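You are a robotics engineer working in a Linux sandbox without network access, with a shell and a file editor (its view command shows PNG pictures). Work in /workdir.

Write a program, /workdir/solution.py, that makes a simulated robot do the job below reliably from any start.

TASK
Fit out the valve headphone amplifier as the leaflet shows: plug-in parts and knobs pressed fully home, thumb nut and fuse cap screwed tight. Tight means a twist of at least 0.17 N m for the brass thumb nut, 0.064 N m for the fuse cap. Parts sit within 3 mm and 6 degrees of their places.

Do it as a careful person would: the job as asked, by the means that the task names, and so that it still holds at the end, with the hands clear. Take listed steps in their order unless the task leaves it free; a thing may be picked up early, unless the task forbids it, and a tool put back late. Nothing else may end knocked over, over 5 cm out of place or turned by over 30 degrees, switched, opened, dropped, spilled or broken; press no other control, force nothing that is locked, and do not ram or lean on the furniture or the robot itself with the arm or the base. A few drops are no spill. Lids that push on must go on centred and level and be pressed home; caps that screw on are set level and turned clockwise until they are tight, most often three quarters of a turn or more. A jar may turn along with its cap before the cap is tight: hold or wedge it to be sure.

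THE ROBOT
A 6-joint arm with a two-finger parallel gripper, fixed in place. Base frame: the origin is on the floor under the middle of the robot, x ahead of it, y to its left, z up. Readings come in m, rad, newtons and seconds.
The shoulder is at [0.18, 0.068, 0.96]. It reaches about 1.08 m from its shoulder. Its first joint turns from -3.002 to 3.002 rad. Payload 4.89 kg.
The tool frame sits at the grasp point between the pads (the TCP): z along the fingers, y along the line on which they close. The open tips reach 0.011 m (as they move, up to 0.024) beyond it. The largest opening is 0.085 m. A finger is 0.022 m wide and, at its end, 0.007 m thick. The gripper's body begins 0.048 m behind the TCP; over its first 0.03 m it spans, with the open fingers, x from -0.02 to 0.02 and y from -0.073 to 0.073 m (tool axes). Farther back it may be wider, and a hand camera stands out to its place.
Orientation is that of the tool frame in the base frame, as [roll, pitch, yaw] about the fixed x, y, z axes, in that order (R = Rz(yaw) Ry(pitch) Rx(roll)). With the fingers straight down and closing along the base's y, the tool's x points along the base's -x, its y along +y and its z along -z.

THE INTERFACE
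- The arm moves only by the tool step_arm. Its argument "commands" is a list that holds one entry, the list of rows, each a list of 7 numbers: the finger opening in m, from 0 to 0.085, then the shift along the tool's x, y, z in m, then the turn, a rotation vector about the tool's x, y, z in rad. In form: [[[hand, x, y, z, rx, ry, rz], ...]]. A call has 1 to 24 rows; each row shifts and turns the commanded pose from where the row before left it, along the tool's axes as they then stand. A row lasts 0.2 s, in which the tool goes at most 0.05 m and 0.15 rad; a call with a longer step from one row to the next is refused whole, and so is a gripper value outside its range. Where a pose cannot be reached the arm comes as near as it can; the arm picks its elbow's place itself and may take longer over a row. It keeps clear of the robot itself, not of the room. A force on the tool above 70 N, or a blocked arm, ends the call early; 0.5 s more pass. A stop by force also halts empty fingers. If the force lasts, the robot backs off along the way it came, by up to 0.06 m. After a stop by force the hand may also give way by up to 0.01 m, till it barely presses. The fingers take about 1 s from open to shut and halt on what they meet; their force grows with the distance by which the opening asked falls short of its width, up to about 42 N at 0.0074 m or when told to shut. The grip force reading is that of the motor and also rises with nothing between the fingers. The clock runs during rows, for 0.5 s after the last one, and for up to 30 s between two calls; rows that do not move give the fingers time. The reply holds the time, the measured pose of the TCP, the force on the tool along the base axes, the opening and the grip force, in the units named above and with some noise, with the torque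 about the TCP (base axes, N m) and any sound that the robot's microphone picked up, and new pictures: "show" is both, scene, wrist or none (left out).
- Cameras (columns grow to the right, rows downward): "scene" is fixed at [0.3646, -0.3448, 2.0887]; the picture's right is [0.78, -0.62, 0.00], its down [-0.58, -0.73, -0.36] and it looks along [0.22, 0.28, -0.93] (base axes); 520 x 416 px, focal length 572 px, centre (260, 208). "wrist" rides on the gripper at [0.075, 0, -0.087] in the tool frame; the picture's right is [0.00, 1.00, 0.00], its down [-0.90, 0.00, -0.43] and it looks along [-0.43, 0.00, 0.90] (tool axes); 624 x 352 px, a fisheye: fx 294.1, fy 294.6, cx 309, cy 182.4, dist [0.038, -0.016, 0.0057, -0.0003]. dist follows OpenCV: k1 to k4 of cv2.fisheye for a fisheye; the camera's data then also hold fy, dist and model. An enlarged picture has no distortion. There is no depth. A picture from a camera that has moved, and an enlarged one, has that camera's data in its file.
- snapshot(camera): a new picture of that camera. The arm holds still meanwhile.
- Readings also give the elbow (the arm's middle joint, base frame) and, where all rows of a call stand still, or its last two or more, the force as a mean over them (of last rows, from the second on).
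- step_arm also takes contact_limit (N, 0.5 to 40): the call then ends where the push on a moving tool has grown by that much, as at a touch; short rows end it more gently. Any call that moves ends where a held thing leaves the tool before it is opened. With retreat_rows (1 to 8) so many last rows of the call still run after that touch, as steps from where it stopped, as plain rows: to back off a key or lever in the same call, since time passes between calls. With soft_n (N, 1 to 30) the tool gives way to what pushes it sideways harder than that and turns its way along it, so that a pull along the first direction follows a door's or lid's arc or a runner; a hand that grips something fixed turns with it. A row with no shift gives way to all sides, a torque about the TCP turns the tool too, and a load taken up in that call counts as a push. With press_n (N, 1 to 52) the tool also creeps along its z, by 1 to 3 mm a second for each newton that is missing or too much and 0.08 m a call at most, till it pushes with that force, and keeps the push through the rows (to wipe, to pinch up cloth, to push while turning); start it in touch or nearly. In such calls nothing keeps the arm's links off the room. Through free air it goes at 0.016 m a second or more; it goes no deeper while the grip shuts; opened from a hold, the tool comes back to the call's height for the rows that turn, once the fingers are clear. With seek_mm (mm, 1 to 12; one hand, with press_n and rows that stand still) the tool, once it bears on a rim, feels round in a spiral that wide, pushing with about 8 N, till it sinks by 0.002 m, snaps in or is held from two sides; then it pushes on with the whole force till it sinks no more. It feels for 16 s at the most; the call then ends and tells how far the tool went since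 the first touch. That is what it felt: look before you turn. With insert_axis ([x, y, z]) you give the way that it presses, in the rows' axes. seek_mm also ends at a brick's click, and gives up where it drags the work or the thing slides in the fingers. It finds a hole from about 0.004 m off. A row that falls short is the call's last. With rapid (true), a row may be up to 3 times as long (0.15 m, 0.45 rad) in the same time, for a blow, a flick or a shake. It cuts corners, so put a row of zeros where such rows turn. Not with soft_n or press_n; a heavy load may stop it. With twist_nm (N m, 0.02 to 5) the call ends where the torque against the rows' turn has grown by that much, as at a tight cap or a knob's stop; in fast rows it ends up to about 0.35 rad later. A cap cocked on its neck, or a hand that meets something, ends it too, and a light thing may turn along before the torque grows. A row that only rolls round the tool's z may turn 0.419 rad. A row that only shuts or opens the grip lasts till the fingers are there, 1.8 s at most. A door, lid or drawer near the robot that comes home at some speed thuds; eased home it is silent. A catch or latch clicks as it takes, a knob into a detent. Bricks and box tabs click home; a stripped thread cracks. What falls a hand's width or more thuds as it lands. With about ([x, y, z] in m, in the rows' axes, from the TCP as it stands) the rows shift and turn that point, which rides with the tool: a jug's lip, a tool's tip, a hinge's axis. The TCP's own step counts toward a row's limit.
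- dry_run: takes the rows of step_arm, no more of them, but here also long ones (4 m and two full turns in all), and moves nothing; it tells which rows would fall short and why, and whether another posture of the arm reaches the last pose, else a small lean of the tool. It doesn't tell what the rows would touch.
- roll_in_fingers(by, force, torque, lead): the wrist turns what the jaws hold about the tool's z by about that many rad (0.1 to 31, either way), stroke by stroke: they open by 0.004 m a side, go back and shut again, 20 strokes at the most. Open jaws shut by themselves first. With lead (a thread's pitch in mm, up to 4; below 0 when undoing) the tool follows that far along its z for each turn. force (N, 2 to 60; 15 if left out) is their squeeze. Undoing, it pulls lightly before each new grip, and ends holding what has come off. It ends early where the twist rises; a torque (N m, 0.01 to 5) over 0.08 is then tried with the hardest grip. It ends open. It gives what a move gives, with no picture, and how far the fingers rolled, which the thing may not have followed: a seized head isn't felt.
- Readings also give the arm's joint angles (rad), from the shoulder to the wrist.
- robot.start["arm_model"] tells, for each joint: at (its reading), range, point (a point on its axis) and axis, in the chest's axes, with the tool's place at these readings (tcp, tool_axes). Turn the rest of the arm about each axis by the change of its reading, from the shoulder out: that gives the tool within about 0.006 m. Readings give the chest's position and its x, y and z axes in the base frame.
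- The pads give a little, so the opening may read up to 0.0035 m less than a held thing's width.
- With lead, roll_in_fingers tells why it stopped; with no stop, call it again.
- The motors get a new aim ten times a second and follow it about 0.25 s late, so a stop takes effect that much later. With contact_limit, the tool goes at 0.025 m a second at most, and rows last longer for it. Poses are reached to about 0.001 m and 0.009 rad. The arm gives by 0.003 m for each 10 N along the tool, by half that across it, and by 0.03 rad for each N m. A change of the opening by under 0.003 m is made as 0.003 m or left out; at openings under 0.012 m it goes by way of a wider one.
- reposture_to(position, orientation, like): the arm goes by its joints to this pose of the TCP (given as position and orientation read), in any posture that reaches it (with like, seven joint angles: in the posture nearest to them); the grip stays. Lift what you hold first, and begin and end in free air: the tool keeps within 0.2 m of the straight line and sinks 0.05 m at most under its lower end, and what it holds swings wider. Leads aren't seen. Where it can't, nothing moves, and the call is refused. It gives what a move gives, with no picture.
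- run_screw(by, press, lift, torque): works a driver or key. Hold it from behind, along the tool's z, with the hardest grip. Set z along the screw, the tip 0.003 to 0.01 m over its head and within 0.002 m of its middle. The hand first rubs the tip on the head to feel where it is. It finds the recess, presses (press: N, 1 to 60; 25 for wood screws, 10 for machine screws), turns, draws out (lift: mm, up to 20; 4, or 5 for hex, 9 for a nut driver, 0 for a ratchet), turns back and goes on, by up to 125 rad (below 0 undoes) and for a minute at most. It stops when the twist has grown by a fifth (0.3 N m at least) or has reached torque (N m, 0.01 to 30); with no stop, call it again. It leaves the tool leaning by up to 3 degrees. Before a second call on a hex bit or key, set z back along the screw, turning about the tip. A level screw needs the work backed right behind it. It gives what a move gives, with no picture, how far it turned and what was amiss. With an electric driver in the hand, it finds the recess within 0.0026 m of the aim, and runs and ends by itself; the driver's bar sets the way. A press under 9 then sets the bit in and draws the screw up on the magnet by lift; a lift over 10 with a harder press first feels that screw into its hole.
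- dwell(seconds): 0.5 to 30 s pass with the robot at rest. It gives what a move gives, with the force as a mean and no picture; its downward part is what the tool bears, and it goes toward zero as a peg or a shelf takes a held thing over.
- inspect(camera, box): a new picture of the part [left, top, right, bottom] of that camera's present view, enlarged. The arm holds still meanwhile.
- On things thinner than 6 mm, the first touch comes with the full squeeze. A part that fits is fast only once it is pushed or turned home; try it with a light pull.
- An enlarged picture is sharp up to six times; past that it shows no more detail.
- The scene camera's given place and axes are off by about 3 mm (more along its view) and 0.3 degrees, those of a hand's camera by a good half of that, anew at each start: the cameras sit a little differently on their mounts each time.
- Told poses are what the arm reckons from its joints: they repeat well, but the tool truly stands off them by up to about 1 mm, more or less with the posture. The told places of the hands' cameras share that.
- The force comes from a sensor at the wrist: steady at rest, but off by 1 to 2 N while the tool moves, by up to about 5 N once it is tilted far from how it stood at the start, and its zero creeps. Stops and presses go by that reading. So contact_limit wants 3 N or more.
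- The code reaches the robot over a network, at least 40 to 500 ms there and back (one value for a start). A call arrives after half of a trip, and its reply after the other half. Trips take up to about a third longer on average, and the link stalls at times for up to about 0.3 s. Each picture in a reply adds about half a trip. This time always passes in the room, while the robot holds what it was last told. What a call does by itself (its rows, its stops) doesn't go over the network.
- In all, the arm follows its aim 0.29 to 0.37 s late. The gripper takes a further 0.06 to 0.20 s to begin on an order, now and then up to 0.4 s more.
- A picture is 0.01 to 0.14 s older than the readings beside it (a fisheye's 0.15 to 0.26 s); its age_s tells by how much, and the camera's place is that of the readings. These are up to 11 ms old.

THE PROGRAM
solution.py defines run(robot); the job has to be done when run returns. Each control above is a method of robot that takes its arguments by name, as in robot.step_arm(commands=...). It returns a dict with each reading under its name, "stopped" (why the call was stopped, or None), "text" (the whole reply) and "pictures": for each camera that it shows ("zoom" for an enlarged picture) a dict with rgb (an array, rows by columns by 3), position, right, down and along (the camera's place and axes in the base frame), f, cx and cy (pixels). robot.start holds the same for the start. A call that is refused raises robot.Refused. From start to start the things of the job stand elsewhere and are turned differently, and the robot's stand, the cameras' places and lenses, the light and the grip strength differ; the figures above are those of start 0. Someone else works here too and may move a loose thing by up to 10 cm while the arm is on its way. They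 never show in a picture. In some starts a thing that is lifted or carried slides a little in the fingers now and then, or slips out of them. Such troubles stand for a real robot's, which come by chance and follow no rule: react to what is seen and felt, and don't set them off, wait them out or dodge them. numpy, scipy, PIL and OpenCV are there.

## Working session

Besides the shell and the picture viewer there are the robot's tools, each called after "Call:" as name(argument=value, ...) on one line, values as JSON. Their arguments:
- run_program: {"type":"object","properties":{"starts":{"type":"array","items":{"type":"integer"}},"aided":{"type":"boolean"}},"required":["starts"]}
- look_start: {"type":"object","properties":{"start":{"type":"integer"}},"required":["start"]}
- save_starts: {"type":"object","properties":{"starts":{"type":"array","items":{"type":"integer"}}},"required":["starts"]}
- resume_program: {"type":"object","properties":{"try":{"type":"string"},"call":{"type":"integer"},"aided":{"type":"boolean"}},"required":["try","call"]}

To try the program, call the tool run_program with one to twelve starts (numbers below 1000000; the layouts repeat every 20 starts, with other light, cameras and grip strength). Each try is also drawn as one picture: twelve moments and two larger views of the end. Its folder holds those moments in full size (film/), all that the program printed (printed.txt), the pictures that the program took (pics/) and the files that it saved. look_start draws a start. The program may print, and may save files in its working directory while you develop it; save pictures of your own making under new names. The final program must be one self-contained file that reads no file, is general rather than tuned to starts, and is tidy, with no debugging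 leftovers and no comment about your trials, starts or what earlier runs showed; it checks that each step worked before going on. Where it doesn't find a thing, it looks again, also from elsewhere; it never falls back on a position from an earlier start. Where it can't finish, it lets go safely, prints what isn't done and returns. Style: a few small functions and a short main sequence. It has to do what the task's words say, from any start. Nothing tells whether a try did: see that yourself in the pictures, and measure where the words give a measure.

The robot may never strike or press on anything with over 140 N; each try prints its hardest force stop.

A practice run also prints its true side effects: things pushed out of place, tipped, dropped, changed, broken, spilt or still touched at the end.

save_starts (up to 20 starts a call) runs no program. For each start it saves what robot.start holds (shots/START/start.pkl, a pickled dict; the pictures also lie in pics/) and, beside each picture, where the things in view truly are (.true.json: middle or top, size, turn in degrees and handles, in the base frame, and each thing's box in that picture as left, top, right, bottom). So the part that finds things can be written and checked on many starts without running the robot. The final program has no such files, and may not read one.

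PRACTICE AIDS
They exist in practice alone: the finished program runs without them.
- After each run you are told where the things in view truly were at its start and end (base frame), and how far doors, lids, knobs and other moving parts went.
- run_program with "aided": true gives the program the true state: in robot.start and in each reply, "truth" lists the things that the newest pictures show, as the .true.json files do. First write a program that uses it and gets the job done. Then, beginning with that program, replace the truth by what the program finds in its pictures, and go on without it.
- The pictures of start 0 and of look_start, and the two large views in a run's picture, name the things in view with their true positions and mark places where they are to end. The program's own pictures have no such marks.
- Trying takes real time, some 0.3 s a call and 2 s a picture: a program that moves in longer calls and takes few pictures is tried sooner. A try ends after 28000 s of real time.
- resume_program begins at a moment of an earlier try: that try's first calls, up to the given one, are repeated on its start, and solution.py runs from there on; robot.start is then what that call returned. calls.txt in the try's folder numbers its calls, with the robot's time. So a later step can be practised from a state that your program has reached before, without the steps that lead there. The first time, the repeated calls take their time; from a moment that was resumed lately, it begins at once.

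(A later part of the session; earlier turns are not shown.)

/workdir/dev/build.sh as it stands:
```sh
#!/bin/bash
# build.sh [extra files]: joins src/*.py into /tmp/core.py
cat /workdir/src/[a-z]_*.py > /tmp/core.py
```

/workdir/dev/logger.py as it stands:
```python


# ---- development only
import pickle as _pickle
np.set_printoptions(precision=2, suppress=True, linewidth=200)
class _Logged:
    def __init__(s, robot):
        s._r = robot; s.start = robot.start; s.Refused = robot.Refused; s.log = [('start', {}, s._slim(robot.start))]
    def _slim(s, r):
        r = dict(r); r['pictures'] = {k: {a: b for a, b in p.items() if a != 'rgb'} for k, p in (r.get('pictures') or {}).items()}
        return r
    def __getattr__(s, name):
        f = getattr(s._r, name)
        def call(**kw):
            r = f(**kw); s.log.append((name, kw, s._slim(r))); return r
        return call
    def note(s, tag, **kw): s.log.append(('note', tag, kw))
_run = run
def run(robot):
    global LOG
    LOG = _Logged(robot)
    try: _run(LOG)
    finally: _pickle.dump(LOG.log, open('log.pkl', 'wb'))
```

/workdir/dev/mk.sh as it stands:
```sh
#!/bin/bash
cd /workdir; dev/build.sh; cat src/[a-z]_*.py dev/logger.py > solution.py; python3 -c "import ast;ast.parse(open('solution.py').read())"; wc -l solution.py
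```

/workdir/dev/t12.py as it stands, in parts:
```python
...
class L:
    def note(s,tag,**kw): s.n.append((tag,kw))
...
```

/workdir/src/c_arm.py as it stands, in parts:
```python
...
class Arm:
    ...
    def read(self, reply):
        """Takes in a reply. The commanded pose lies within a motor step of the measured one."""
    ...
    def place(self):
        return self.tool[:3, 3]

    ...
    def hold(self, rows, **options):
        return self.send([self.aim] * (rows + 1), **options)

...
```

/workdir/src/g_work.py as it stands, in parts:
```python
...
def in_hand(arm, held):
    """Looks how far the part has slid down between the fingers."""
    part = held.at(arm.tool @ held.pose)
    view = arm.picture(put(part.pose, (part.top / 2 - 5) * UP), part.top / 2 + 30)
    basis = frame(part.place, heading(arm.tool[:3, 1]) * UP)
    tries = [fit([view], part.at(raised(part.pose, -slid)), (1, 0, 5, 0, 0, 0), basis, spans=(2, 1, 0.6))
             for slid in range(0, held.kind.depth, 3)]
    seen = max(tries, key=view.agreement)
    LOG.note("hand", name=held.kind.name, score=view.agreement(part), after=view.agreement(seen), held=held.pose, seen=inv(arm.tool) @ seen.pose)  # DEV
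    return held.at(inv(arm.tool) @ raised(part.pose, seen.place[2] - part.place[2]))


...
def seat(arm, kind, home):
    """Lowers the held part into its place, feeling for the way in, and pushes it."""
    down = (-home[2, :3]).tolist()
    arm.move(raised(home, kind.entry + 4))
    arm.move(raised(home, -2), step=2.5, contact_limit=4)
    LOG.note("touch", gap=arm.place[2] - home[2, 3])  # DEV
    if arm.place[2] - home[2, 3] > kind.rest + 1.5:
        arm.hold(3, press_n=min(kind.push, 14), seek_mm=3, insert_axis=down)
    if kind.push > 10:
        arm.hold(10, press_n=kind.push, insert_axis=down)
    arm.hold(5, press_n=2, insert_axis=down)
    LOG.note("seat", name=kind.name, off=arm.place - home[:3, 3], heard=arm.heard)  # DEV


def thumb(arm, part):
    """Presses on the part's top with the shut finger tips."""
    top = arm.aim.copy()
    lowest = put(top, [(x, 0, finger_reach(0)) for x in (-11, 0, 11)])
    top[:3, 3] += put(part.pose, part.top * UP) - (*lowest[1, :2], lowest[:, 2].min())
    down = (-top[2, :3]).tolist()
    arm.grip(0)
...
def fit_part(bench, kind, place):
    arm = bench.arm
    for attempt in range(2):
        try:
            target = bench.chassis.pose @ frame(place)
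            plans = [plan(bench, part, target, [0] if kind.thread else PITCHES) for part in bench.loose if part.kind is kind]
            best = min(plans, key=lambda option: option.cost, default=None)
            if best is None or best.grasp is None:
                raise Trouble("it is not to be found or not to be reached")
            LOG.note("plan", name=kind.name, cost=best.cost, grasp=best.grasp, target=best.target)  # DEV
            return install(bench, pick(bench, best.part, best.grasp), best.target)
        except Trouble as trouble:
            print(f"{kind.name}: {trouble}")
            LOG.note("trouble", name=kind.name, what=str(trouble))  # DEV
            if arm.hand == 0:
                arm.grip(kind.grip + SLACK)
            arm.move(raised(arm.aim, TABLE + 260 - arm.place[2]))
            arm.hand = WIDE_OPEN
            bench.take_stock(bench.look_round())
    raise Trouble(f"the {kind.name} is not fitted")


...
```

```bash
cd /workdir; python3 - <<'E'
import re
s=open('src/g_work.py').read()
s=s.replace("for slid in range(0, held.kind.depth, 3)]","for slid in range(-9, held.kind.depth, 3)]")
old=s[s.index("    if arm.place[2] - home[2, 3] > kind.rest + 1.5:"):s.index("    arm.hold(5, press_n=2, insert_axis=down)\n    LOG.note(\"seat\"")]
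new='''    if kind.push > 10:
        arm.hold(8, press_n=12, insert_axis=down)
        LOG.note("touch", gap=arm.place[2] - home[2, 3])  # DEV
        arm.hold(10, press_n=kind.push, insert_axis=down)
        LOG.note("touch", gap=arm.place[2] - home[2, 3])  # DEV
    if arm.place[2] - home[2, 3] > kind.rest + 1.5 and "snap" not in arm.heard:
        arm.hold(5, press_n=4, insert_axis=down)
        arm.hold(3, press_n=min(kind.push, 14), seek_mm=3, insert_axis=down)
        LOG.note("touch", gap=arm.place[2] - home[2, 3] + 100)  # DEV
        if kind.push > 10:
            arm.hold(10, press_n=kind.push, insert_axis=down)
'''
s=s.replace(old,new)
s=s.replace("for attempt in range(2):","for attempt in range(2):")
open('src/g_work.py','w').write(s)
E
dev/mk.sh
```

```text
915 solution.py
```

Call:
run_program(starts=[47,48,49,50,52,54,56,58,59,60,62,64], aided=true)

```text
start 47: the program ran to its end; ended at 851 s after 287 calls; force stops 0; side effects: none; picture: runs/014_start47/film.png
truly, at the start (base frame, m): amplifier chassis middle [0.473, -0.697, 0.797], turned 40.0 degrees; valve screen middle [0.283, -0.53, 0.778], turned -154.0 degrees; valve screen middle [0.434, -0.42, 0.778], turned 140.0 degrees; transformer cover middle [0.322, -0.614, 0.766], turned 64.0 degrees; fuse middle [0.52, -0.463, 0.778], turned -135.0 degrees; large valve middle [0.643, -0.587, 0.815], turned -135.0 degrees; small valve middle [0.601, -0.544, 0.796], turned -135.0 degrees; capacitor middle [0.56, -0.503, 0.791], turned -135.0 degrees; control knob middle [0.393, -0.564, 0.749], turned 34.0 degrees; large valve middle [0.339, -0.891, 0.815], turned -135.0 degrees; small valve middle [0.297, -0.849, 0.796], turned -135.0 degrees; capacitor middle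 [0.256, -0.808, 0.791], turned -135.0 degrees; control knob middle [0.275, -0.703, 0.749], turned 125.0 degrees; brass thumb nut middle [0.582, -0.391, 0.747], turned 10.0 degrees; fuse cap middle [0.18, -0.71, 0.752], turned -45.0 degrees; jack adapter middle [0.216, -0.767, 0.77], turned -135.0 degrees
truly, at the end (base frame, m): amplifier chassis middle [0.473, -0.697, 0.797], turned 40.0 degrees; valve screen middle [0.561, -0.634, 0.828], turned 171.0 degrees; valve screen middle [0.395, -0.771, 0.828], turned 90.0 degrees; transformer cover middle [0.441, -0.658, 0.816], turned 39.0 degrees; large valve middle [0.361, -0.718, 0.846], turned -140.0 degrees; small valve middle [0.395, -0.772, 0.828], turned 130.0 degrees; capacitor middle [0.434, -0.731, 0.822], turned -140.0 degrees; control knob middle [0.465, -0.784, 0.803], turned 43.0 degrees; large valve middle [0.515, -0.591, 0.846], turned -140.0 degrees; small valve middle [0.561, -0.634, 0.828], turned -50.0 degrees; capacitor middle [0.514, -0.665, 0.822], turned -140.0 degrees; control knob middle [0.56, -0.705, 0.803], turned 45.0 degrees; brass thumb nut middle [0.441, -0.658, 0.85], turned 12.0 degrees; fuse cap middle [0.482, -0.707, 0.816], turned -27.0 degrees; jack adapter middle [0.514, -0.746, 0.818], turned -110.0 degrees; amplifier leaflet middle [0.611, -0.858, 0.873], turned -135.0 degrees

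start 48: the program ran to its end; ended at 778 s after 283 calls; force stops 0; side effects: none; picture: runs/014_start48/film.png
truly, at the start (base frame, m): amplifier chassis middle [0.489, -0.499, 0.797], turned -143.0 degrees; valve screen middle [0.451, -0.234, 0.778], turned -109.0 degrees; valve screen middle [0.572, -0.177, 0.778], turned -94.0 degrees; transformer cover middle [0.73, -0.337, 0.766], turned -116.0 degrees; large valve middle [0.679, -0.41, 0.815], turned -135.0 degrees; small valve middle [0.636, -0.368, 0.796], turned -135.0 degrees; capacitor middle [0.595, -0.327, 0.791], turned -135.0 degrees; control knob middle [0.285, -0.711, 0.749], turned -159.0 degrees; large valve middle [0.375, -0.714, 0.815], turned -135.0 degrees; small valve middle [0.332, -0.672, 0.796], turned -135.0 degrees; capacitor middle [0.291, -0.631, 0.791], turned -135.0 degrees; control knob middle [0.253, -0.475, 0.749], turned -92.0 degrees; brass thumb nut middle [0.233, -0.532, 0.747], turned -122.0 degrees; fuse cap middle [0.365, -0.645, 0.752], turned -10.0 degrees; jack adapter middle [0.251, -0.59, 0.77], turned -135.0 degrees; pillar middle [0.117, -0.718, 0.83], turned -135.0 degrees
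truly, at the end (base frame, m): amplifier chassis middle [0.489, -0.499, 0.797], turned -144.0 degrees; valve screen middle [0.571, -0.428, 0.828], turned -162.0 degrees; valve screen middle [0.398, -0.557, 0.828], turned -159.0 degrees; transformer cover middle [0.519, -0.539, 0.816], turned 126.0 degrees; large valve middle [0.602, -0.484, 0.846], turned -144.0 degrees; small valve middle [0.571, -0.428, 0.828], turned -54.0 degrees; capacitor middle [0.446, -0.528, 0.822], turned -144.0 degrees; control knob middle [0.402, -0.486, 0.803], turned -93.0 degrees; large valve middle [0.441, -0.602, 0.846], turned -144.0 degrees; small valve middle [0.397, -0.557, 0.828], turned 126.0 degrees; capacitor middle [0.53, -0.466, 0.822], turned -144.0 degrees; control knob middle [0.502, -0.412, 0.803], turned -40.0 degrees; brass thumb nut middle [0.519, -0.539, 0.85], turned -121.0 degrees; fuse cap middle [0.481, -0.488, 0.816], turned 78.0 degrees; jack adapter middle [0.451, -0.447, 0.818], turned -98.0 degrees; amplifier leaflet middle [0.638, -0.668, 0.873], turned -135.0 degrees

start 49: the program ran to its end; ended at 850 s after 283 calls; force stops 0; side effects: none; picture: runs/014_start49/film.png
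truly, at the start (base frame, m): amplifier chassis middle [0.522, 0.426, 0.797], turned -42.0 degrees; valve screen middle [0.385, 0.363, 0.778], turned -142.0 degrees; valve screen middle [0.416, 0.261, 0.778], turned -80.0 degrees; transformer cover middle [0.19, 0.499, 0.766], turned -133.0 degrees; fuse middle [0.286, 0.484, 0.778], turned -45.0 degrees; large valve middle [0.41, 0.608, 0.815], turned -45.0 degrees; small valve middle [0.368, 0.566, 0.796], turned -45.0 degrees; capacitor middle [0.327, 0.525, 0.791], turned -45.0 degrees; control knob middle [0.679, 0.187, 0.749], turned -125.0 degrees; large valve middle [0.714, 0.304, 0.815], turned -45.0 degrees; small valve middle [0.672, 0.262, 0.796], turned -45.0 degrees; capacitor middle [0.631, 0.221, 0.791], turned -45.0 degrees; control knob middle [0.519, 0.178, 0.749], turned 7.0 degrees; brass thumb nut middle [0.245, 0.402, 0.747], turned 25.0 degrees; fuse cap middle [0.306, 0.424, 0.752], turned 27.0 degrees; jack adapter middle [0.59, 0.18, 0.77], turned -45.0 degrees
truly, at the end (base frame, m): amplifier chassis middle [0.522, 0.426, 0.797], turned -42.0 degrees; valve screen middle [0.597, 0.347, 0.828], turned 176.0 degrees; valve screen middle [0.437, 0.492, 0.828], turned -92.0 degrees; transformer cover middle [0.557, 0.462, 0.816], turned -132.0 degrees; large valve middle [0.486, 0.534, 0.846], turned -42.0 degrees; small valve middle [0.437, 0.492, 0.828], turned -132.0 degrees; capacitor middle [0.56, 0.389, 0.822], turned -42.0 degrees; control knob middle [0.527, 0.338, 0.803], turned -48.0 degrees; large valve middle [0.633, 0.399, 0.846], turned -42.0 degrees; small valve middle [0.597, 0.347, 0.828], turned -132.0 degrees; capacitor middle [0.483, 0.459, 0.822], turned -42.0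 degrees; control knob middle [0.435, 0.421, 0.803], turned 54.0 degrees; brass thumb nut middle [0.556, 0.463, 0.85], turned 14.0 degrees; fuse cap middle [0.513, 0.415, 0.816], turned 106.0 degrees; jack adapter middle [0.479, 0.378, 0.818], turned -12.0 degrees; amplifier leaflet middle [0.681, 0.576, 0.873], turned -45.0 degrees

start 50: the program did not end by itself; ended at 37 s after 19 calls; force stops 0; side effects: none; picture: runs/014_start50/film.png
truly, at the start (base frame, m): amplifier chassis middle [0.4, -0.614, 0.797], turned -140.0 degrees; valve screen middle [0.271, -0.429, 0.778], turned -128.0 degrees; valve screen middle [0.221, -0.575, 0.778], turned -47.0 degrees; transformer cover middle [0.422, -0.284, 0.766], turned 163.0 degrees; large valve middle [0.573, -0.516, 0.815], turned -135.0 degrees; small valve middle [0.53, -0.474, 0.796], turned -135.0 degrees; capacitor middle [0.489, -0.433, 0.791], turned -135.0 degrees; control knob middle [0.28, -0.501, 0.749], turned 85.0 degrees; large valve middle [0.269, -0.82, 0.815], turned -135.0 degrees; small valve middle [0.226, -0.778, 0.796], turned -135.0 degrees; capacitor middle [0.185, -0.737, 0.791], turned -135.0 degrees; control knob middle [0.181, -0.655, 0.749], turned -124.0 degrees; brass thumb nut middle [0.221, -0.465, 0.747], turned 102.0 degrees; fuse cap middle [0.202, -0.891, 0.752], turned -36.0 degrees; jack adapter middle [0.145, -0.697, 0.77], turned -135.0 degrees; fir tree middle [0.049, -0.764, 0.772], turned -135.0 degrees
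truly, at the end (base frame, m): amplifier chassis middle [0.4, -0.614, 0.797], turned -140.0 degrees; valve screen middle [0.271, -0.429, 0.778], turned -128.0 degrees; valve screen middle [0.221, -0.575, 0.778], turned -47.0 degrees; transformer cover middle [0.422, -0.284, 0.766], turned 163.0 degrees; large valve middle [0.573, -0.516, 0.815], turned -135.0 degrees; small valve middle [0.53, -0.474, 0.796], turned -135.0 degrees; capacitor middle [0.489, -0.433, 0.791], turned -135.0 degrees; control knob middle [0.28, -0.501, 0.749], turned 85.0 degrees; large valve middle [0.269, -0.82, 0.815], turned -135.0 degrees; small valve middle [0.226, -0.778, 0.796], turned -135.0 degrees; capacitor middle [0.185, -0.737, 0.791], turned -135.0 degrees; control knob middle [0.181, -0.655, 0.749], turned -124.0 degrees; brass thumb nut middle [0.221, -0.465, 0.747], turned 102.0 degrees; amplifier leaflet middle [0.541, -0.792, 0.873], turned -133.0 degrees; fir tree middle [0.099, -0.813, 0.772], turned -135.0 degrees; fir tree middle [0.049, -0.764, 0.772], turned -135.0 degrees

start 52: the program ran to its end; ended at 778 s after 285 calls; force stops 0; side effects: none; picture: runs/014_start52/film.png
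truly, at the start (base frame, m): amplifier chassis middle [0.479, -0.676, 0.797], turned 48.0 degrees; valve screen middle [0.647, -0.406, 0.778], turned 111.0 degrees; valve screen middle [0.785, -0.524, 0.778], turned -161.0 degrees; transformer cover middle [0.454, -0.421, 0.766], turned 119.0 degrees; large valve middle [0.679, -0.552, 0.815], turned -135.0 degrees; small valve middle [0.636, -0.509, 0.796], turned -135.0 degrees; capacitor middle [0.595, -0.468, 0.791], turned -135.0 degrees; control knob middle [0.275, -0.671, 0.749], turned 64.0 degrees; large valve middle [0.375, -0.856, 0.815], turned -135.0 degrees; small valve middle [0.332, -0.813, 0.796], turned -135.0 degrees; capacitor middle [0.291, -0.772, 0.791], turned -135.0 degrees; control knob middle [0.308, -0.525, 0.749], turned -111.0 degrees; brass thumb nut middle [0.188, -0.753, 0.747], turned -79.0 degrees; fuse cap middle [0.369, -0.59, 0.752], turned 121.0 degrees; jack adapter middle [0.251, -0.732, 0.77], turned -135.0 degrees; pillar middle [0.117, -0.859, 0.83], turned -135.0 degrees
truly, at the end (base frame, m): amplifier chassis middle [0.479, -0.676, 0.797], turned 48.0 degrees; valve screen middle [0.412, -0.762, 0.828], turned 54.0 degrees; valve screen middle [0.557, -0.601, 0.828], turned 112.0 degrees; transformer cover middle [0.442, -0.642, 0.816], turned 138.0 degrees; large valve middle [0.371, -0.713, 0.846], turned -132.0 degrees; small valve middle [0.412, -0.762, 0.828], turned 138.0 degrees; capacitor middle [0.515, -0.639, 0.822], turned -132.0 degrees; control knob middle [0.566, -0.672, 0.803], turned 82.0 degrees; large valve middle [0.505, -0.566, 0.846], turned -132.0 degrees; small valve middle [0.557, -0.602, 0.828], turned 138.0 degrees; capacitor middle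 [0.445, -0.716, 0.822], turned -132.0 degrees; control knob middle [0.483, -0.764, 0.803], turned -78.0 degrees; brass thumb nut middle [0.442, -0.643, 0.85], turned -24.0 degrees; fuse cap middle [0.489, -0.686, 0.816], turned 127.0 degrees; jack adapter middle [0.526, -0.719, 0.818], turned -102.0 degrees; amplifier leaflet middle [0.58, -0.886, 0.873], turned -136.0 degrees

start 54: the program ran to its end; ended at 830 s after 288 calls; force stops 0; side effects: none; picture: runs/014_start54/film.png
truly, at the start (base frame, m): amplifier chassis middle [0.427, -0.548, 0.797], turned -138.0 degrees; valve screen middle [0.381, -0.405, 0.778], turned 158.0 degrees; valve screen middle [0.596, -0.303, 0.778], turned 170.0 degrees; transformer cover middle [0.515, -0.21, 0.766], turned -157.0 degrees; fuse middle [0.52, -0.322, 0.778], turned -135.0 degrees; large valve middle [0.643, -0.445, 0.815], turned -135.0 degrees; small valve middle [0.601, -0.403, 0.796], turned -135.0 degrees; capacitor middle [0.56, -0.362, 0.791], turned -135.0 degrees; control knob middle [0.313, -0.426, 0.749], turned 61.0 degrees; large valve middle [0.339, -0.75, 0.815], turned -135.0 degrees; small valve middle [0.297, -0.707, 0.796], turned -135.0 degrees; capacitor middle [0.256, -0.666, 0.791], turned -135.0 degrees; control knob middle [0.43, -0.259, 0.749], turned -56.0 degrees; brass thumb nut middle [0.144, -0.578, 0.747], turned 159.0 degrees; fuse cap middle [0.358, -0.842, 0.752], turned 64.0 degrees; jack adapter middle [0.216, -0.626, 0.77], turned -135.0 degrees
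truly, at the end (base frame, m): amplifier chassis middle [0.427, -0.548, 0.797], turned -138.0 degrees; valve screen middle [0.501, -0.469, 0.828], turned 126.0 degrees; valve screen middle [0.342, -0.614, 0.828], turned 108.0 degrees; transformer cover middle [0.46, -0.584, 0.816], turned -137.0 degrees; large valve middle [0.538, -0.521, 0.846], turned -138.0 degrees; small valve middle [0.501, -0.469, 0.828], turned 132.0 degrees; capacitor middle [0.387, -0.581, 0.822], turned -138.0 degrees; control knob middle [0.431, -0.46, 0.803], turned 89.0 degrees; large valve middle [0.39, -0.656, 0.846], turned -138.0 degrees; small valve middle [0.341, -0.615, 0.828], turned 132.0 degrees; capacitor middle [0.463, -0.511, 0.822], turned -138.0 degrees; control knob middle [0.339, -0.544, 0.803], turned -88.0 degrees; brass thumb nut middle [0.46, -0.585, 0.85], turned 162.0 degrees; fuse cap middle [0.417, -0.537, 0.816], turned 130.0 degrees; jack adapter middle [0.383, -0.501, 0.818], turned -107.0 degrees; amplifier leaflet middle [0.68, -0.635, 0.873], turned -131.0 degrees

start 56: the program did not end by itself; ended at 42 s after 19 calls; force stops 0; side effects: none; picture: runs/014_start56/film.png
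truly, at the start (base frame, m): amplifier chassis middle [0.366, 0.672, 0.797], turned -49.0 degrees; valve screen middle [0.223, 0.967, 0.778], turned 131.0 degrees; valve screen middle [0.323, 0.506, 0.778], turned -175.0 degrees; transformer cover middle [0.084, 0.836, 0.766], turned -171.0 degrees; large valve middle [0.269, 0.891, 0.815], turned -45.0 degrees; small valve middle [0.226, 0.849, 0.796], turned -45.0 degrees; capacitor middle [0.185, 0.808, 0.791], turned -45.0 degrees; control knob middle [0.097, 0.693, 0.749], turned -50.0 degrees; large valve middle [0.573, 0.587, 0.815], turned -45.0 degrees; small valve middle [0.53, 0.545, 0.796], turned -45.0 degrees; capacitor middle [0.489, 0.504, 0.791], turned -45.0 degrees; control knob middle [0.169, 0.598, 0.749], turned -31.0 degrees; brass thumb nut middle [0.262, 0.528, 0.747], turned -58.0 degrees; fuse cap middle [0.534, 0.451, 0.752], turned 82.0 degrees; jack adapter middle [0.449, 0.463, 0.77], turned -45.0 degrees; pillar middle [0.576, 0.329, 0.83], turned -45.0 degrees
truly, at the end (base frame, m): amplifier chassis middle [0.366, 0.672, 0.797], turned -49.0 degrees; valve screen middle [0.223, 0.967, 0.778], turned 131.0 degrees; valve screen middle [0.323, 0.506, 0.778], turned -175.0 degrees; transformer cover middle [0.084, 0.836, 0.766], turned -171.0 degrees; fuse middle [0.145, 0.767, 0.778], turned -45.0 degrees; large valve middle [0.269, 0.891, 0.815], turned -45.0 degrees; small valve middle [0.226, 0.849, 0.796], turned -45.0 degrees; capacitor middle [0.185, 0.808, 0.791], turned -45.0 degrees; control knob middle [0.097, 0.693, 0.749], turned -50.0 degrees; large valve middle [0.573, 0.587, 0.815], turned -45.0 degrees; small valve middle [0.53, 0.545, 0.796], turned -45.0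 degrees; capacitor middle [0.489, 0.504, 0.791], turned -45.0 degrees; control knob middle [0.169, 0.598, 0.749], turned -31.0 degrees; brass thumb nut middle [0.262, 0.528, 0.747], turned -58.0 degrees; fuse cap middle [0.534, 0.451, 0.752], turned 82.0 degrees; jack adapter middle [0.449, 0.463, 0.77], turned -45.0 degrees

start 58: the program ran to its end; ended at 775 s after 279 calls; force stops 0; side effects: none; picture: runs/014_start58/film.png
truly, at the start (base frame, m): amplifier chassis middle [0.542, -0.63, 0.797], turned -137.0 degrees; valve screen middle [0.538, -0.382, 0.778], turned 69.0 degrees; valve screen middle [0.624, -0.261, 0.778], turned 55.0 degrees; transformer cover middle [0.568, -0.298, 0.766], turned -129.0 degrees; large valve middle [0.714, -0.516, 0.815], turned -135.0 degrees; small valve middle [0.672, -0.474, 0.796], turned -135.0 degrees; capacitor middle [0.631, -0.433, 0.791], turned -135.0 degrees; control knob middle [0.779, -0.436, 0.749], turned 171.0 degrees; large valve middle [0.41, -0.82, 0.815], turned -135.0 degrees; small valve middle [0.368, -0.778, 0.796], turned -135.0 degrees; capacitor middle [0.327, -0.737, 0.791], turned -135.0 degrees; control knob middle [0.389, -0.581, 0.749], turned -163.0 degrees; brass thumb nut middle [0.409, -0.442, 0.747], turned 180.0 degrees; fuse cap middle [0.444, -0.542, 0.752], turned 100.0 degrees; jack adapter middle [0.286, -0.697, 0.77], turned -135.0 degrees; pillar middle [0.152, -0.824, 0.83], turned -135.0 degrees
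truly, at the end (base frame, m): amplifier chassis middle [0.542, -0.63, 0.797], turned -137.0 degrees; valve screen middle [0.616, -0.55, 0.828], turned 22.0 degrees; valve screen middle [0.458, -0.698, 0.828], turned -66.0 degrees; transformer cover middle [0.577, -0.667, 0.816], turned -47.0 degrees; large valve middle [0.653, -0.602, 0.846], turned -137.0 degrees; small valve middle [0.616, -0.55, 0.828], turned 133.0 degrees; capacitor middle [0.503, -0.664, 0.822], turned -137.0 degrees; control knob middle [0.455, -0.627, 0.803], turned 79.0 degrees; small valve middle [0.458, -0.698, 0.828], turned 133.0 degrees; capacitor middle [0.579, -0.593, 0.822], turned -137.0 degrees; control knob middle [0.545, -0.542, 0.803], turned -149.0 degrees; brass thumb nut middle [0.577, -0.666, 0.85], turned 162.0 degrees; fuse cap middle [0.533, -0.62, 0.816], turned 98.0 degrees; jack adapter middle [0.499, -0.584, 0.818], turned -107.0 degrees; amplifier leaflet middle [0.685, -0.783, 0.873], turned -136.0 degrees; fir tree middle [0.24, -0.813, 0.772], turned -135.0 degrees

start 59: the program did not end by itself; ended at 41 s after 19 calls; force stops 0; side effects: none; picture: runs/014_start59/film.png
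truly, at the start (base frame, m): amplifier chassis middle [0.773, -0.058, 0.797], turned -85.0 degrees; valve screen middle [0.574, -0.157, 0.778], turned -53.0 degrees; valve screen middle [0.721, 0.229, 0.778], turned -139.0 degrees; transformer cover middle [0.547, 0.033, 0.766], turned -84.0 degrees; fuse middle [0.645, 0.14, 0.778], turned -90.0 degrees; large valve middle [0.82, 0.14, 0.815], turned -90.0 degrees; small valve middle [0.76, 0.14, 0.796], turned -90.0 degrees; capacitor middle [0.702, 0.14, 0.791], turned -90.0 degrees; control knob middle [0.55, -0.272, 0.749], turned -157.0 degrees; large valve middle [0.82, -0.29, 0.815], turned -90.0 degrees; small valve middle [0.76, -0.29, 0.796], turned -90.0 degrees; capacitor middle [0.702, -0.29, 0.791], turned -90.0 degrees; control knob middle [0.832, -0.393, 0.749], turned -63.0 degrees; brass thumb nut middle [0.623, -0.086, 0.747], turned 2.0 degrees; fuse cap middle [0.571, -0.089, 0.752], turned -135.0 degrees; jack adapter middle [0.645, -0.29, 0.77], turned -90.0 degrees
truly, at the end (base frame, m): amplifier chassis middle [0.773, -0.058, 0.797], turned -85.0 degrees; valve screen middle [0.574, -0.157, 0.778], turned -53.0 degrees; valve screen middle [0.721, 0.229, 0.778], turned -139.0 degrees; transformer cover middle [0.547, 0.033, 0.766], turned -84.0 degrees; large valve middle [0.82, 0.14, 0.815], turned -90.0 degrees; small valve middle [0.76, 0.14, 0.796], turned -90.0 degrees; capacitor middle [0.702, 0.14, 0.791], turned -90.0 degrees; control knob middle [0.55, -0.272, 0.749], turned -157.0 degrees; large valve middle [0.82, -0.29, 0.815], turned -90.0 degrees; small valve middle [0.76, -0.29, 0.796], turned -90.0 degrees; capacitor middle [0.702, -0.29, 0.791], turned -90.0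 degrees; control knob middle [0.832, -0.393, 0.749], turned -63.0 degrees; brass thumb nut middle [0.623, -0.086, 0.747], turned 2.0 degrees; fuse cap middle [0.571, -0.089, 0.752], turned -135.0 degrees; jack adapter middle [0.645, -0.29, 0.77], turned -90.0 degrees; amplifier leaflet middle [0.991, -0.064, 0.873], turned -90.0 degrees

start 60: the program did not end by itself; ended at 36 s after 19 calls; force stops 0; side effects: none; picture: runs/014_start60/film.png
truly, at the start (base frame, m): amplifier chassis middle [0.818, -0.032, 0.797], turned -87.0 degrees; valve screen middle [0.718, 0.282, 0.778], turned 59.0 degrees; valve screen middle [0.661, -0.158, 0.778], turned 156.0 degrees; transformer cover middle [0.643, 0.281, 0.766], turned -150.0 degrees; large valve middle [0.87, 0.19, 0.815], turned -90.0 degrees; small valve middle [0.81, 0.19, 0.796], turned -90.0 degrees; capacitor middle [0.752, 0.19, 0.791], turned -90.0 degrees; control knob middle [0.647, -0.097, 0.749], turned -131.0 degrees; large valve middle [0.87, -0.24, 0.815], turned -90.0 degrees; small valve middle [0.81, -0.24, 0.796], turned -90.0 degrees; capacitor middle [0.752, -0.24, 0.791], turned -90.0 degrees; control knob middle [0.65, 0.016, 0.749], turned -97.0 degrees; brass thumb nut middle [0.602, -0.244, 0.747], turned -62.0 degrees; fuse cap middle [0.643, 0.072, 0.752], turned -7.0 degrees; jack adapter middle [0.695, -0.24, 0.77], turned -90.0 degrees; rotor hub middle [0.613, -0.417, 0.76], turned -90.0 degrees
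truly, at the end (base frame, m): amplifier chassis middle [0.818, -0.032, 0.797], turned -87.0 degrees; valve screen middle [0.718, 0.282, 0.778], turned 59.0 degrees; valve screen middle [0.661, -0.158, 0.778], turned 156.0 degrees; transformer cover middle [0.643, 0.281, 0.766], turned -150.0 degrees; large valve middle [0.87, 0.19, 0.815], turned -90.0 degrees; small valve middle [0.81, 0.19, 0.796], turned -90.0 degrees; capacitor middle [0.752, 0.19, 0.791], turned -90.0 degrees; control knob middle [0.647, -0.097, 0.749], turned -131.0 degrees; large valve middle [0.87, -0.24, 0.815], turned -90.0 degrees; small valve middle [0.81, -0.24, 0.796], turned -90.0 degrees; capacitor middle [0.752, -0.24, 0.791], turned -90.0 degrees; control knob middle [0.65, 0.016, 0.749], turned -97.0 degrees; brass thumb nut middle [0.602, -0.244, 0.747], turned -62.0 degrees; fuse cap middle [0.643, 0.072, 0.752], turned -7.0 degrees; jack adapter middle [0.695, -0.24, 0.77], turned -90.0 degrees; amplifier leaflet middle [1.038, -0.014, 0.873], turned -90.0 degrees

start 62: the program ran to its end; ended at 800 s after 302 calls; force stops 0; side effects: none; picture: runs/014_start62/film.png
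truly, at the start (base frame, m): amplifier chassis middle [0.813, -0.128, 0.797], turned -96.0 degrees; valve screen middle [0.657, 0.113, 0.778], turned -142.0 degrees; valve screen middle [0.656, -0.105, 0.778], turned -31.0 degrees; transformer cover middle [0.844, 0.188, 0.766], turned 19.0 degrees; fuse middle [0.695, 0.09, 0.778], turned -90.0 degrees; large valve middle [0.87, 0.09, 0.815], turned -90.0 degrees; small valve middle [0.81, 0.09, 0.796], turned -90.0 degrees; capacitor middle [0.752, 0.09, 0.791], turned -90.0 degrees; control knob middle [0.619, -0.191, 0.749], turned 40.0 degrees; large valve middle [0.87, -0.34, 0.815], turned -90.0 degrees; small valve middle [0.81, -0.34, 0.796], turned -90.0 degrees; capacitor middle [0.752, -0.34, 0.791], turned -90.0 degrees; control knob middle [0.697, -0.398, 0.749], turned 158.0 degrees; brass thumb nut middle [0.615, 0.008, 0.747], turned -55.0 degrees; fuse cap middle [0.677, -0.183, 0.752], turned 113.0 degrees; jack adapter middle [0.695, -0.34, 0.77], turned -90.0 degrees
truly, at the end (base frame, m): amplifier chassis middle [0.814, -0.128, 0.797], turned -96.0 degrees; valve screen middle [0.795, -0.234, 0.828], turned 167.0 degrees; valve screen middle [0.816, -0.019, 0.828], turned -52.0 degrees; transformer cover middle [0.864, -0.133, 0.816], turned -6.0 degrees; large valve middle [0.879, -0.034, 0.846], turned -96.0 degrees; small valve middle [0.817, -0.019, 0.828], turned 174.0 degrees; capacitor middle [0.806, -0.179, 0.822], turned -96.0 degrees; control knob middle [0.758, -0.06, 0.803], turned 62.0 degrees; large valve middle [0.858, -0.233, 0.846], turned -96.0 degrees; small valve middle [0.795, -0.234, 0.828], turned 174.0 degrees; capacitor middle [0.817, -0.076, 0.822], turned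 -96.0 degrees; control knob middle [0.746, -0.183, 0.803], turned 167.0 degrees; brass thumb nut middle [0.863, -0.133, 0.85], turned -70.0 degrees; fuse cap middle [0.8, -0.126, 0.816], turned 144.0 degrees; jack adapter middle [0.75, -0.121, 0.818], turned -66.0 degrees; amplifier leaflet middle [1.04, -0.091, 0.873], turned -90.0 degrees
knob: it is not in the fingers

start 64: the program did not end by itself; ended at 37 s after 19 calls; force stops 0; side effects: none; picture: runs/014_start64/film.png
truly, at the start (base frame, m): amplifier chassis middle [0.766, -0.008, 0.797], turned -88.0 degrees; valve screen middle [0.782, 0.333, 0.778], turned -170.0 degrees; valve screen middle [0.619, -0.128, 0.778], turned -108.0 degrees; transformer cover middle [0.607, 0.07, 0.766], turned -109.0 degrees; fuse middle [0.645, 0.24, 0.778], turned -90.0 degrees; large valve middle [0.82, 0.24, 0.815], turned -90.0 degrees; small valve middle [0.76, 0.24, 0.796], turned -90.0 degrees; capacitor middle [0.702, 0.24, 0.791], turned -90.0 degrees; control knob middle [0.584, -0.069, 0.749], turned -128.0 degrees; large valve middle [0.82, -0.19, 0.815], turned -90.0 degrees; small valve middle [0.76, -0.19, 0.796], turned -90.0 degrees; capacitor middle [0.702, -0.19, 0.791], turned -90.0 degrees; control knob middle [0.631, 0.181, 0.749], turned 148.0 degrees; brass thumb nut middle [0.553, -0.127, 0.747], turned 38.0 degrees; fuse cap middle [0.801, -0.284, 0.752], turned 160.0 degrees; jack adapter middle [0.645, -0.19, 0.77], turned -90.0 degrees
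truly, at the end (base frame, m): amplifier chassis middle [0.766, -0.008, 0.797], turned -88.0 degrees; valve screen middle [0.782, 0.333, 0.778], turned -170.0 degrees; valve screen middle [0.619, -0.128, 0.778], turned -108.0 degrees; transformer cover middle [0.607, 0.07, 0.766], turned -109.0 degrees; fuse middle [0.645, 0.24, 0.778], turned -90.0 degrees; large valve middle [0.82, 0.24, 0.815], turned -90.0 degrees; small valve middle [0.76, 0.24, 0.796], turned -90.0 degrees; capacitor middle [0.702, 0.24, 0.791], turned -90.0 degrees; control knob middle [0.584, -0.069, 0.749], turned -128.0 degrees; large valve middle [0.82, -0.19, 0.815], turned -90.0 degrees; small valve middle [0.76, -0.19, 0.796], turned -90.0 degrees; capacitor middle [0.702, -0.19, 0.791], turned -90.0 degrees; control knob middle [0.631, 0.181, 0.749], turned 148.0 degrees; brass thumb nut middle [0.553, -0.127, 0.747], turned 38.0 degrees; fuse cap middle [0.801, -0.284, 0.752], turned 160.0 degrees; jack adapter middle [0.645, -0.19, 0.77], turned -90.0 degrees
```

```bash
cd /workdir/runs; for k in 50 56 59 60 64; do echo "== $k"; ls -la --time-style=full-iso 014_start$k | cut -c30-; cat 014_start$k/printed.txt | tail -5; tail -3 014_start$k/calls.txt | cut -c1-200; done; ls -lad --time-style=full-iso 014*; free -m; dmesg 2>/dev/null | tail; cat /sys/fs/cgroup/memory.events /sys/fs/cgroup/memory.max /sys/fs/cgroup/memory.peak 2>/dev/null
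```

```text
== 50

4096 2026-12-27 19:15:24.008480905 +0000 .
4096 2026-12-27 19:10:33.304467008 +0000 ..
 341 1970-01-01 00:00:00.000000000 +0000 calls.txt
4096 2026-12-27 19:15:23.816480896 +0000 film
6810 1970-01-01 00:00:00.000000000 +0000 film.png
4096 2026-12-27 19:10:44.650418882 +0000 pics
   0 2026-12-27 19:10:06.132666707 +0000 printed.txt
2500 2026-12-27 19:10:05.828681004 +0000 solution.py
17 34.8 s step_arm
18 36.3 s step_arm
19 36.5 s inspect
== 56

4096 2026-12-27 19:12:21.368472174 +0000 .
4096 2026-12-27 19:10:33.304467008 +0000 ..
 341 1970-01-01 00:00:00.000000000 +0000 calls.txt
4096 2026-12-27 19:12:21.080472160 +0000 film
4275 1970-01-01 00:00:00.000000000 +0000 film.png
4096 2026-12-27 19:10:46.022388967 +0000 pics
   0 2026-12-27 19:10:05.990317294 +0000 printed.txt
2500 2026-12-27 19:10:05.694159023 +0000 solution.py
17 39.5 s step_arm
18 41.0 s step_arm
19 41.4 s inspect
== 59

4096 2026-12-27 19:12:29.928472583 +0000 .
4096 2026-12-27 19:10:33.304467008 +0000 ..
 341 1970-01-01 00:00:00.000000000 +0000 calls.txt
4096 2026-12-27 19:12:29.692472572 +0000 film
9369 1970-01-01 00:00:00.000000000 +0000 film.png
4096 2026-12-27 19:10:44.718508764 +0000 pics
   0 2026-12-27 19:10:05.949492264 +0000 printed.txt
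2500 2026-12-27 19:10:05.659110371 +0000 solution.py
17 39.1 s step_arm
18 40.8 s step_arm
19 41.1 s inspect
== 60

4096 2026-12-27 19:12:10.852471671 +0000 .
4096 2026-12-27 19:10:33.304467008 +0000 ..
 341 1970-01-01 00:00:00.000000000 +0000 calls.txt
4096 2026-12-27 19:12:10.600471659 +0000 film
7522 1970-01-01 00:00:00.000000000 +0000 film.png
4096 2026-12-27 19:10:41.850161600 +0000 pics
   0 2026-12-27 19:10:05.498788012 +0000 printed.txt
2500 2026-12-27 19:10:05.192684596 +0000 solution.py
17 34.1 s step_arm
18 35.5 s step_arm
19 35.6 s inspect
== 64

4096 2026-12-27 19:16:46.624484855 +0000 .
4096 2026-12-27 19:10:33.304467008 +0000 ..
 341 1970-01-01 00:00:00.000000000 +0000 calls.txt
4096 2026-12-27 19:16:46.416484845 +0000 film
3456 1970-01-01 00:00:00.000000000 +0000 film.png
4096 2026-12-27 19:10:55.150232338 +0000 pics
   0 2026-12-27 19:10:17.014903902 +0000 printed.txt
2500 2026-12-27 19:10:16.687337154 +0000 solution.py
17 35.0 s step_arm
18 36.3 s step_arm
19 36.5 s inspect
drwxr-xr-x 4 agent agent 4096 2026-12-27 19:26:29.924512740 +0000 014_start47
drwxr-xr-x 4 agent agent 4096 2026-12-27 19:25:47.584510716 +0000 014_start48
drwxr-xr-x 4 agent agent 4096 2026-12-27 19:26:20.816512305 +0000 014_start49
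drwxr-xr-x 4 agent agent 4096 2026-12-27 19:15:24.008480905 +0000 014_start50
drwxr-xr-x 4 agent agent 4096 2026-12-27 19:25:41.636510432 +0000 014_start52
drwxr-xr-x 4 agent agent 4096 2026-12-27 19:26:35.120512988 +0000 014_start54
drwxr-xr-x 4 agent agent 4096 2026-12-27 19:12:21.368472174 +0000 014_start56
drwxr-xr-x 4 agent agent 4096 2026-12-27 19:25:52.560510954 +0000 014_start58
drwxr-xr-x 4 agent agent 4096 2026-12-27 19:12:29.928472583 +0000 014_start59
drwxr-xr-x 4 agent agent 4096 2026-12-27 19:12:10.852471671 +0000 014_start60
drwxr-xr-x 4 agent agent 4096 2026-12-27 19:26:04.060511504 +0000 014_start62
drwxr-xr-x 4 agent agent 4096 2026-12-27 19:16:46.624484855 +0000 014_start64
               total        used        free      shared  buff/cache   available
Mem:            3984         341        3601          13         263        3643
Swap:              0           0           0
```

```bash
cd /workdir/dev; cat t12.py | head -40; python3 sm.py 014_start62 | tail -5; for r in 47 48 49 52 54 58 62; do python3 sm.py 014_start$r | grep -E "captor|smalve|larlve|knonob|jacter" | sed -e 's/.* \([a-z]\{6\}\) p.*hand \([^T]*\)T.* ch [^g]*/\1 \2/' | cut -c1-150; done | sort | awk '{c[$1]++; if (c[$1]<=8) print}'
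```

```text
from logs import *
import time
from multiprocessing import Pool
class L:
    def note(s,tag,**kw): s.n.append((tag,kw))
class FakeArm:
    def __init__(s,run):
        S=shots(run); s.S=S; s.q=[S[k] for k in (0,5,6,7,8,9,10,3,4)]; s.mount=C.CAMERA
        s.robot=type('r',(),{'start':pickle.load(open(f'/workdir/runs/{run}/log.pkl','rb'))[0][2]})
    def view(s,*a): return view(s.q.pop(0),s.mount)
def one(run):
    cv2.setNumThreads(1); C.LOG=L(); C.LOG.n=[]; t0=time.time()
    a=FakeArm(run); b=C.Bench(a); S=a.S
    T={(t['name'],tuple(t['centre'])):t for s in S for t in s['truth']}; out=[]
    for tag,kw in C.LOG.n:
        p=C.Body(KIND[kw['name']].solids,kw['pose']); mid=C.put(p.pose,[0,0,(p.top+(p.centre-p.half)[:,2].min())/2])
        d=min(np.linalg.norm(1000*np.array(t['centre'])-mid) for t in T.values() if NAMES.get(t['name'],t['name'])==kw['name'])
        out.append('%s %.2f%s%s'%(kw['name'][:3]+kw['name'][-1],kw['score'],'' if d<4 else ' ERR%.0f'%d,'' if p.upright else ' LYING'))
    v=view(S[0],a.mount); im=draw(S[0],v,b.loose)
    for c in b.clutter:
        for p in v.pixels(C.put(c.pose,c.centre)): cv2.circle(im,tuple(p.round().astype(int).tolist()),1,(255,0,255),-1)
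    pickle.dump(dict(pose=b.pose,chassis=b.chassis.pose,racks=[r.pose for r in b.racks],stand=b.surroundings[0].pose,loose=[(p.kind.name,p.pose) for p in b.loose],clutter=[(c.solids,c.pose) for c in b.clutter]),open(f'/tmp/bench_{run}.pkl','wb'))
    return run+' %.0fs '%(time.time()-t0)+'|'.join(out)+' clutter %d'%sum(len(c.solids) for c in b.clutter),im[60:400]
with Pool(2) as p:
    ims=[]
    for r,im in p.imap(one,RUNS10): print(r); ims.append(im)
mont(ims,'/tmp/a.png',3,0.9)
200 larlve p 7 see 0.77 d0 T(0,-0,-0/0) hand 0.69>0.71 y-0.4 z-0.7 T(1,-0,0/0) ch 0.85 0.7,0.2,-0.0 gap 10.2 gap 6.4 gap 0.6 seat 0.7,-0.4,0.6 snap done 0.80>0.83 dz1.0
217 knonob p 0 see 0.91 d3 T(1,1,-0/0) hand 0.47>0.87 y-0.4 z1.5 T(0,-1,-2/0) ch 0.82 -0.1,-0.8,-0.0 gap 1.7 gap 1.4 gap 1.4 seat 0.1,-0.2,1.6  thumb -0.5,-0.2,-1.6 snap done 0.90>0.91 dz-0.4
241 knonob p 0 see 0.88 d1 T(1,-1,-0/0) !!it is not in the fingers
260 knonob p 0 see 0.87 d2 T(1,-0,-0/0) hand 0.36>0.87 y-0.5 z4.8 T(1,0,-5/0) ch 0.83 0.6,0.1,0.0 gap 11.3 gap 1.2 gap 1.1 seat -0.1,0.1,1.5  thumb 0.3,0.2,-1.7 snap done 0.86>0.89 dz-0.5
284 jacter p 0 see 0.94 d1 T(1,-0,-0/0) hand 0.73>0.83 y-0.5 z-0.1 T(1,-0,0/0) ch 0.83 -0.4,0.3,-0.0 gap 18.7 gap 11.0 gap -7.4 seat 1.1,-1.1,-7.4 snap done 0.43>0.90 dz1.3
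241 knonob p 0 see 0.88 d1 T(1,-1,-0/0) !!it is not in the fingers
captor 0.48>0.85 y-0.0 z7.3 gap 6.9 gap 3.7 gap -1.8 seat 0.1,-1.6,-1.8 snap done 0.89>0.91 dz1.2
captor 0.78>0.85 y-0.5 z0.1 gap 8.0 gap 4.5 gap -0.4 seat 0.0,-0.0,-0.4 snap done 0.86>0.91 dz-0.1
captor 0.79>0.83 y-0.4 z-0.1 gap 8.4 gap 4.9 gap -0.2 seat 0.1,0.2,-0.2 snap done 0.90>0.91 dz-0.2
captor 0.81>0.82 y-0.3 z-0.3 gap 8.9 gap 4.7 gap 0.2 seat 0.4,0.1,0.2 snap done 0.92>0.92 dz0.3
captor 0.82>0.85 y0.0 z0.4 gap 6.6 gap 3.7 gap -0.2 seat 0.7,-0.1,-0.2 snap done 0.87>0.91 dz1.1
captor 0.83>0.86 y-0.3 z-0.1 gap 10.3 gap 5.2 gap 0.6 seat -0.0,0.2,0.6 snap done 0.90>0.91 dz0.1
captor 0.86>0.85 y0.1 z-0.3 gap 7.6 gap 4.6 gap 0.2 seat 0.2,0.2,0.2 snap done 0.87>0.90 dz0.0
captor 0.86>0.86 y0.0 z-0.6 gap 8.5 gap 5.3 gap 0.4 seat -0.2,-0.4,0.4 snap done 0.91>0.93 dz1.0
jacter 0.56>0.83 y-0.2 z2.5 gap 17.0 gap 10.9 gap -8.5 seat 0.9,-1.3,-8.5 snap done 0.94>0.95 dz0.6
jacter 0.73>0.83 y-0.5 z-0.1 gap 18.7 gap 11.0 gap -7.4 seat 1.1,-1.1,-7.4 snap done 0.43>0.90 dz1.3
jacter 0.77>0.85 y0.1 z-0.5 gap 18.8 gap 11.1 gap -5.6 seat 0.2,-0.9,-5.6 snap done 0.70>0.93 dz1.3
jacter 0.78>0.80 y0.1 z-0.2 gap 27.4 gap 11.7 gap -7.2 seat 0.1,-1.0,-7.1 snap done 0.67>0.88 dz1.1
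jacter 0.81>0.84 y-0.3 z-0.3 gap 18.8 gap 10.9 gap -7.3 seat 0.5,-0.9,-7.3 snap done 0.82>0.92 dz0.4
jacter 0.82>0.82 y-0.1 z0.2 gap 17.2 gap 10.6 gap -6.9 seat 0.8,0.3,-6.9 snap done 0.92>0.94 dz-0.3
jacter 0.85>0.85 y0.1 z-0.2 gap 26.7 gap 11.8 gap -5.7 seat 0.4,-1.3,-5.7 snap done 0.88>0.92 dz1.0
knonob 0.36>0.87 y-0.5 z4.8 gap 11.3 gap 1.2 gap 1.1 seat -0.1,0.1,1.5  thumb 0.3,0.2,-1.7 snap done 0.86>0.89 dz-0.5
knonob 0.47>0.87 y-0.4 z1.5 gap 1.7 gap 1.4 gap 1.4 seat 0.1,-0.2,1.6  thumb -0.5,-0.2,-1.6 snap done 0.90>0.91 dz-0.4
knonob 0.72>0.80 y-0.1 z-1.0 gap 2.0 gap 1.8 gap 1.7 seat -0.1,0.0,1.9  thumb -0.4,-0.9,-1.1 snap done 0.90>0.89 dz-0.0
knonob 0.75>0.82 y-0.2 z-0.6 gap 1.4 gap 1.2 gap 1.2 seat 0.2,-0.1,1.4  thumb 0.0,-0.4,-1.2 snap done 0.89>0.90 dz0.2
knonob 0.81>0.89 y0.1 z0.4 gap 0.5 gap 0.3 gap 0.3 seat 0.1,-0.9,0.5  thumb 0.1,-0.6,-0.6 snap done 0.91>0.91 dz-0.1
knonob 0.82>0.81 y0.1 z-0.4 gap 1.5 gap 0.2 gap 0.1 seat -0.4,0.0,0.1 snap done 0.89>0.90 dz-0.3
knonob 0.82>0.84 y-0.2 z-0.4 gap 1.3 gap 1.1 gap 1.0 seat 0.6,-0.2,1.2  thumb 0.4,0.2,-0.6 snap done 0.90>0.90 dz-0.0
knonob 0.83>0.84 y-0.0 z0.0 gap 1.2 gap 1.0 gap 0.9 seat 0.1,-0.1,1.2  thumb 0.5,0.2,-1.1 snap done 0.76>0.89 dz-0.3
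larlve 0.63>0.71 y-0.9 z-0.3 gap 12.3 gap 6.0 gap 0.1 seat 0.6,-0.5,0.1 snap done 0.80>0.81 dz1.0
larlve 0.67>0.74 y-0.7 z-0.2 gap 10.1 gap 5.5 gap 0.2 seat 0.5,-0.5,0.2 snap done 0.76>0.79 dz1.3
larlve 0.69>0.71 y-0.4 z-0.7 gap 10.2 gap 6.4 gap 0.6 seat 0.7,-0.4,0.6 snap done 0.80>0.83 dz1.0
larlve 0.70>0.72 y-0.1 z-0.4 gap 10.4 gap 5.5 gap 0.3 seat 0.1,-0.3,0.3 snap done 0.82>0.83 dz0.8
larlve 0.71>0.70 y0.3 z-3.9 gap 13.6 gap 9.2 gap 3.6 seat 0.5,-0.1,3.7 snap done 0.82>0.82 dz0.3
larlve 0.71>0.72 y-0.2 z-0.6 gap 12.3 gap 6.3 gap 0.7 seat 0.7,-0.2,0.8 snap done 0.81>0.81 dz1.8
larlve 0.71>0.72 y0.1 z-0.9 gap 11.7 gap 5.9 gap 0.5 seat 0.6,-0.9,0.6 snap done 0.71>0.76 dz1.8
larlve 0.71>0.72 y0.5 z0.1 gap 9.5 gap 4.8 gap -0.4 seat 0.1,-0.4,-0.4 snap done 0.82>0.84 dz1.6
smalve 0.74>0.79 y-0.6 z-0.8 gap 10.3 gap 5.7 gap 0.0 seat 0.2,-0.1,0.1 snap done 0.82>0.86 dz0.7
smalve 0.75>0.79 y-0.1 z-0.6 gap 10.4 gap 5.1 gap -0.4 seat 0.5,-0.2,-0.4 snap done 0.79>0.87 dz1.4
smalve 0.76>0.81 y-0.1 z-0.9 gap 9.9 gap 5.5 gap 0.8 seat 0.4,0.0,0.9 snap done 0.84>0.89 dz1.5
smalve 0.76>0.82 y0.3 z-0.7 gap 10.9 gap 5.3 gap 0.4 seat 0.5,-0.1,0.5 snap done 0.87>0.88 dz0.3
smalve 0.77>0.81 y0.1 z-0.8 gap 9.3 gap 5.7 gap 0.2 seat 0.1,-0.2,0.2 snap done 0.81>0.87 dz1.2
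smalve 0.77>0.82 y-0.2 z-0.8 gap 9.8 gap 5.5 gap 0.7 seat 0.2,-0.2,0.7 snap done 0.80>0.86 dz1.0
smalve 0.79>0.84 y0.1 z-0.7 gap 10.1 gap 5.5 gap 0.3 seat 0.1,0.1,0.3 snap done 0.83>0.84 dz0.2
smalve 0.80>0.82 y-0.0 z-0.3 gap 10.5 gap 4.7 gap -0.3 seat -0.3,-0.1,-0.3 snap done 0.82>0.84 dz0.9
```

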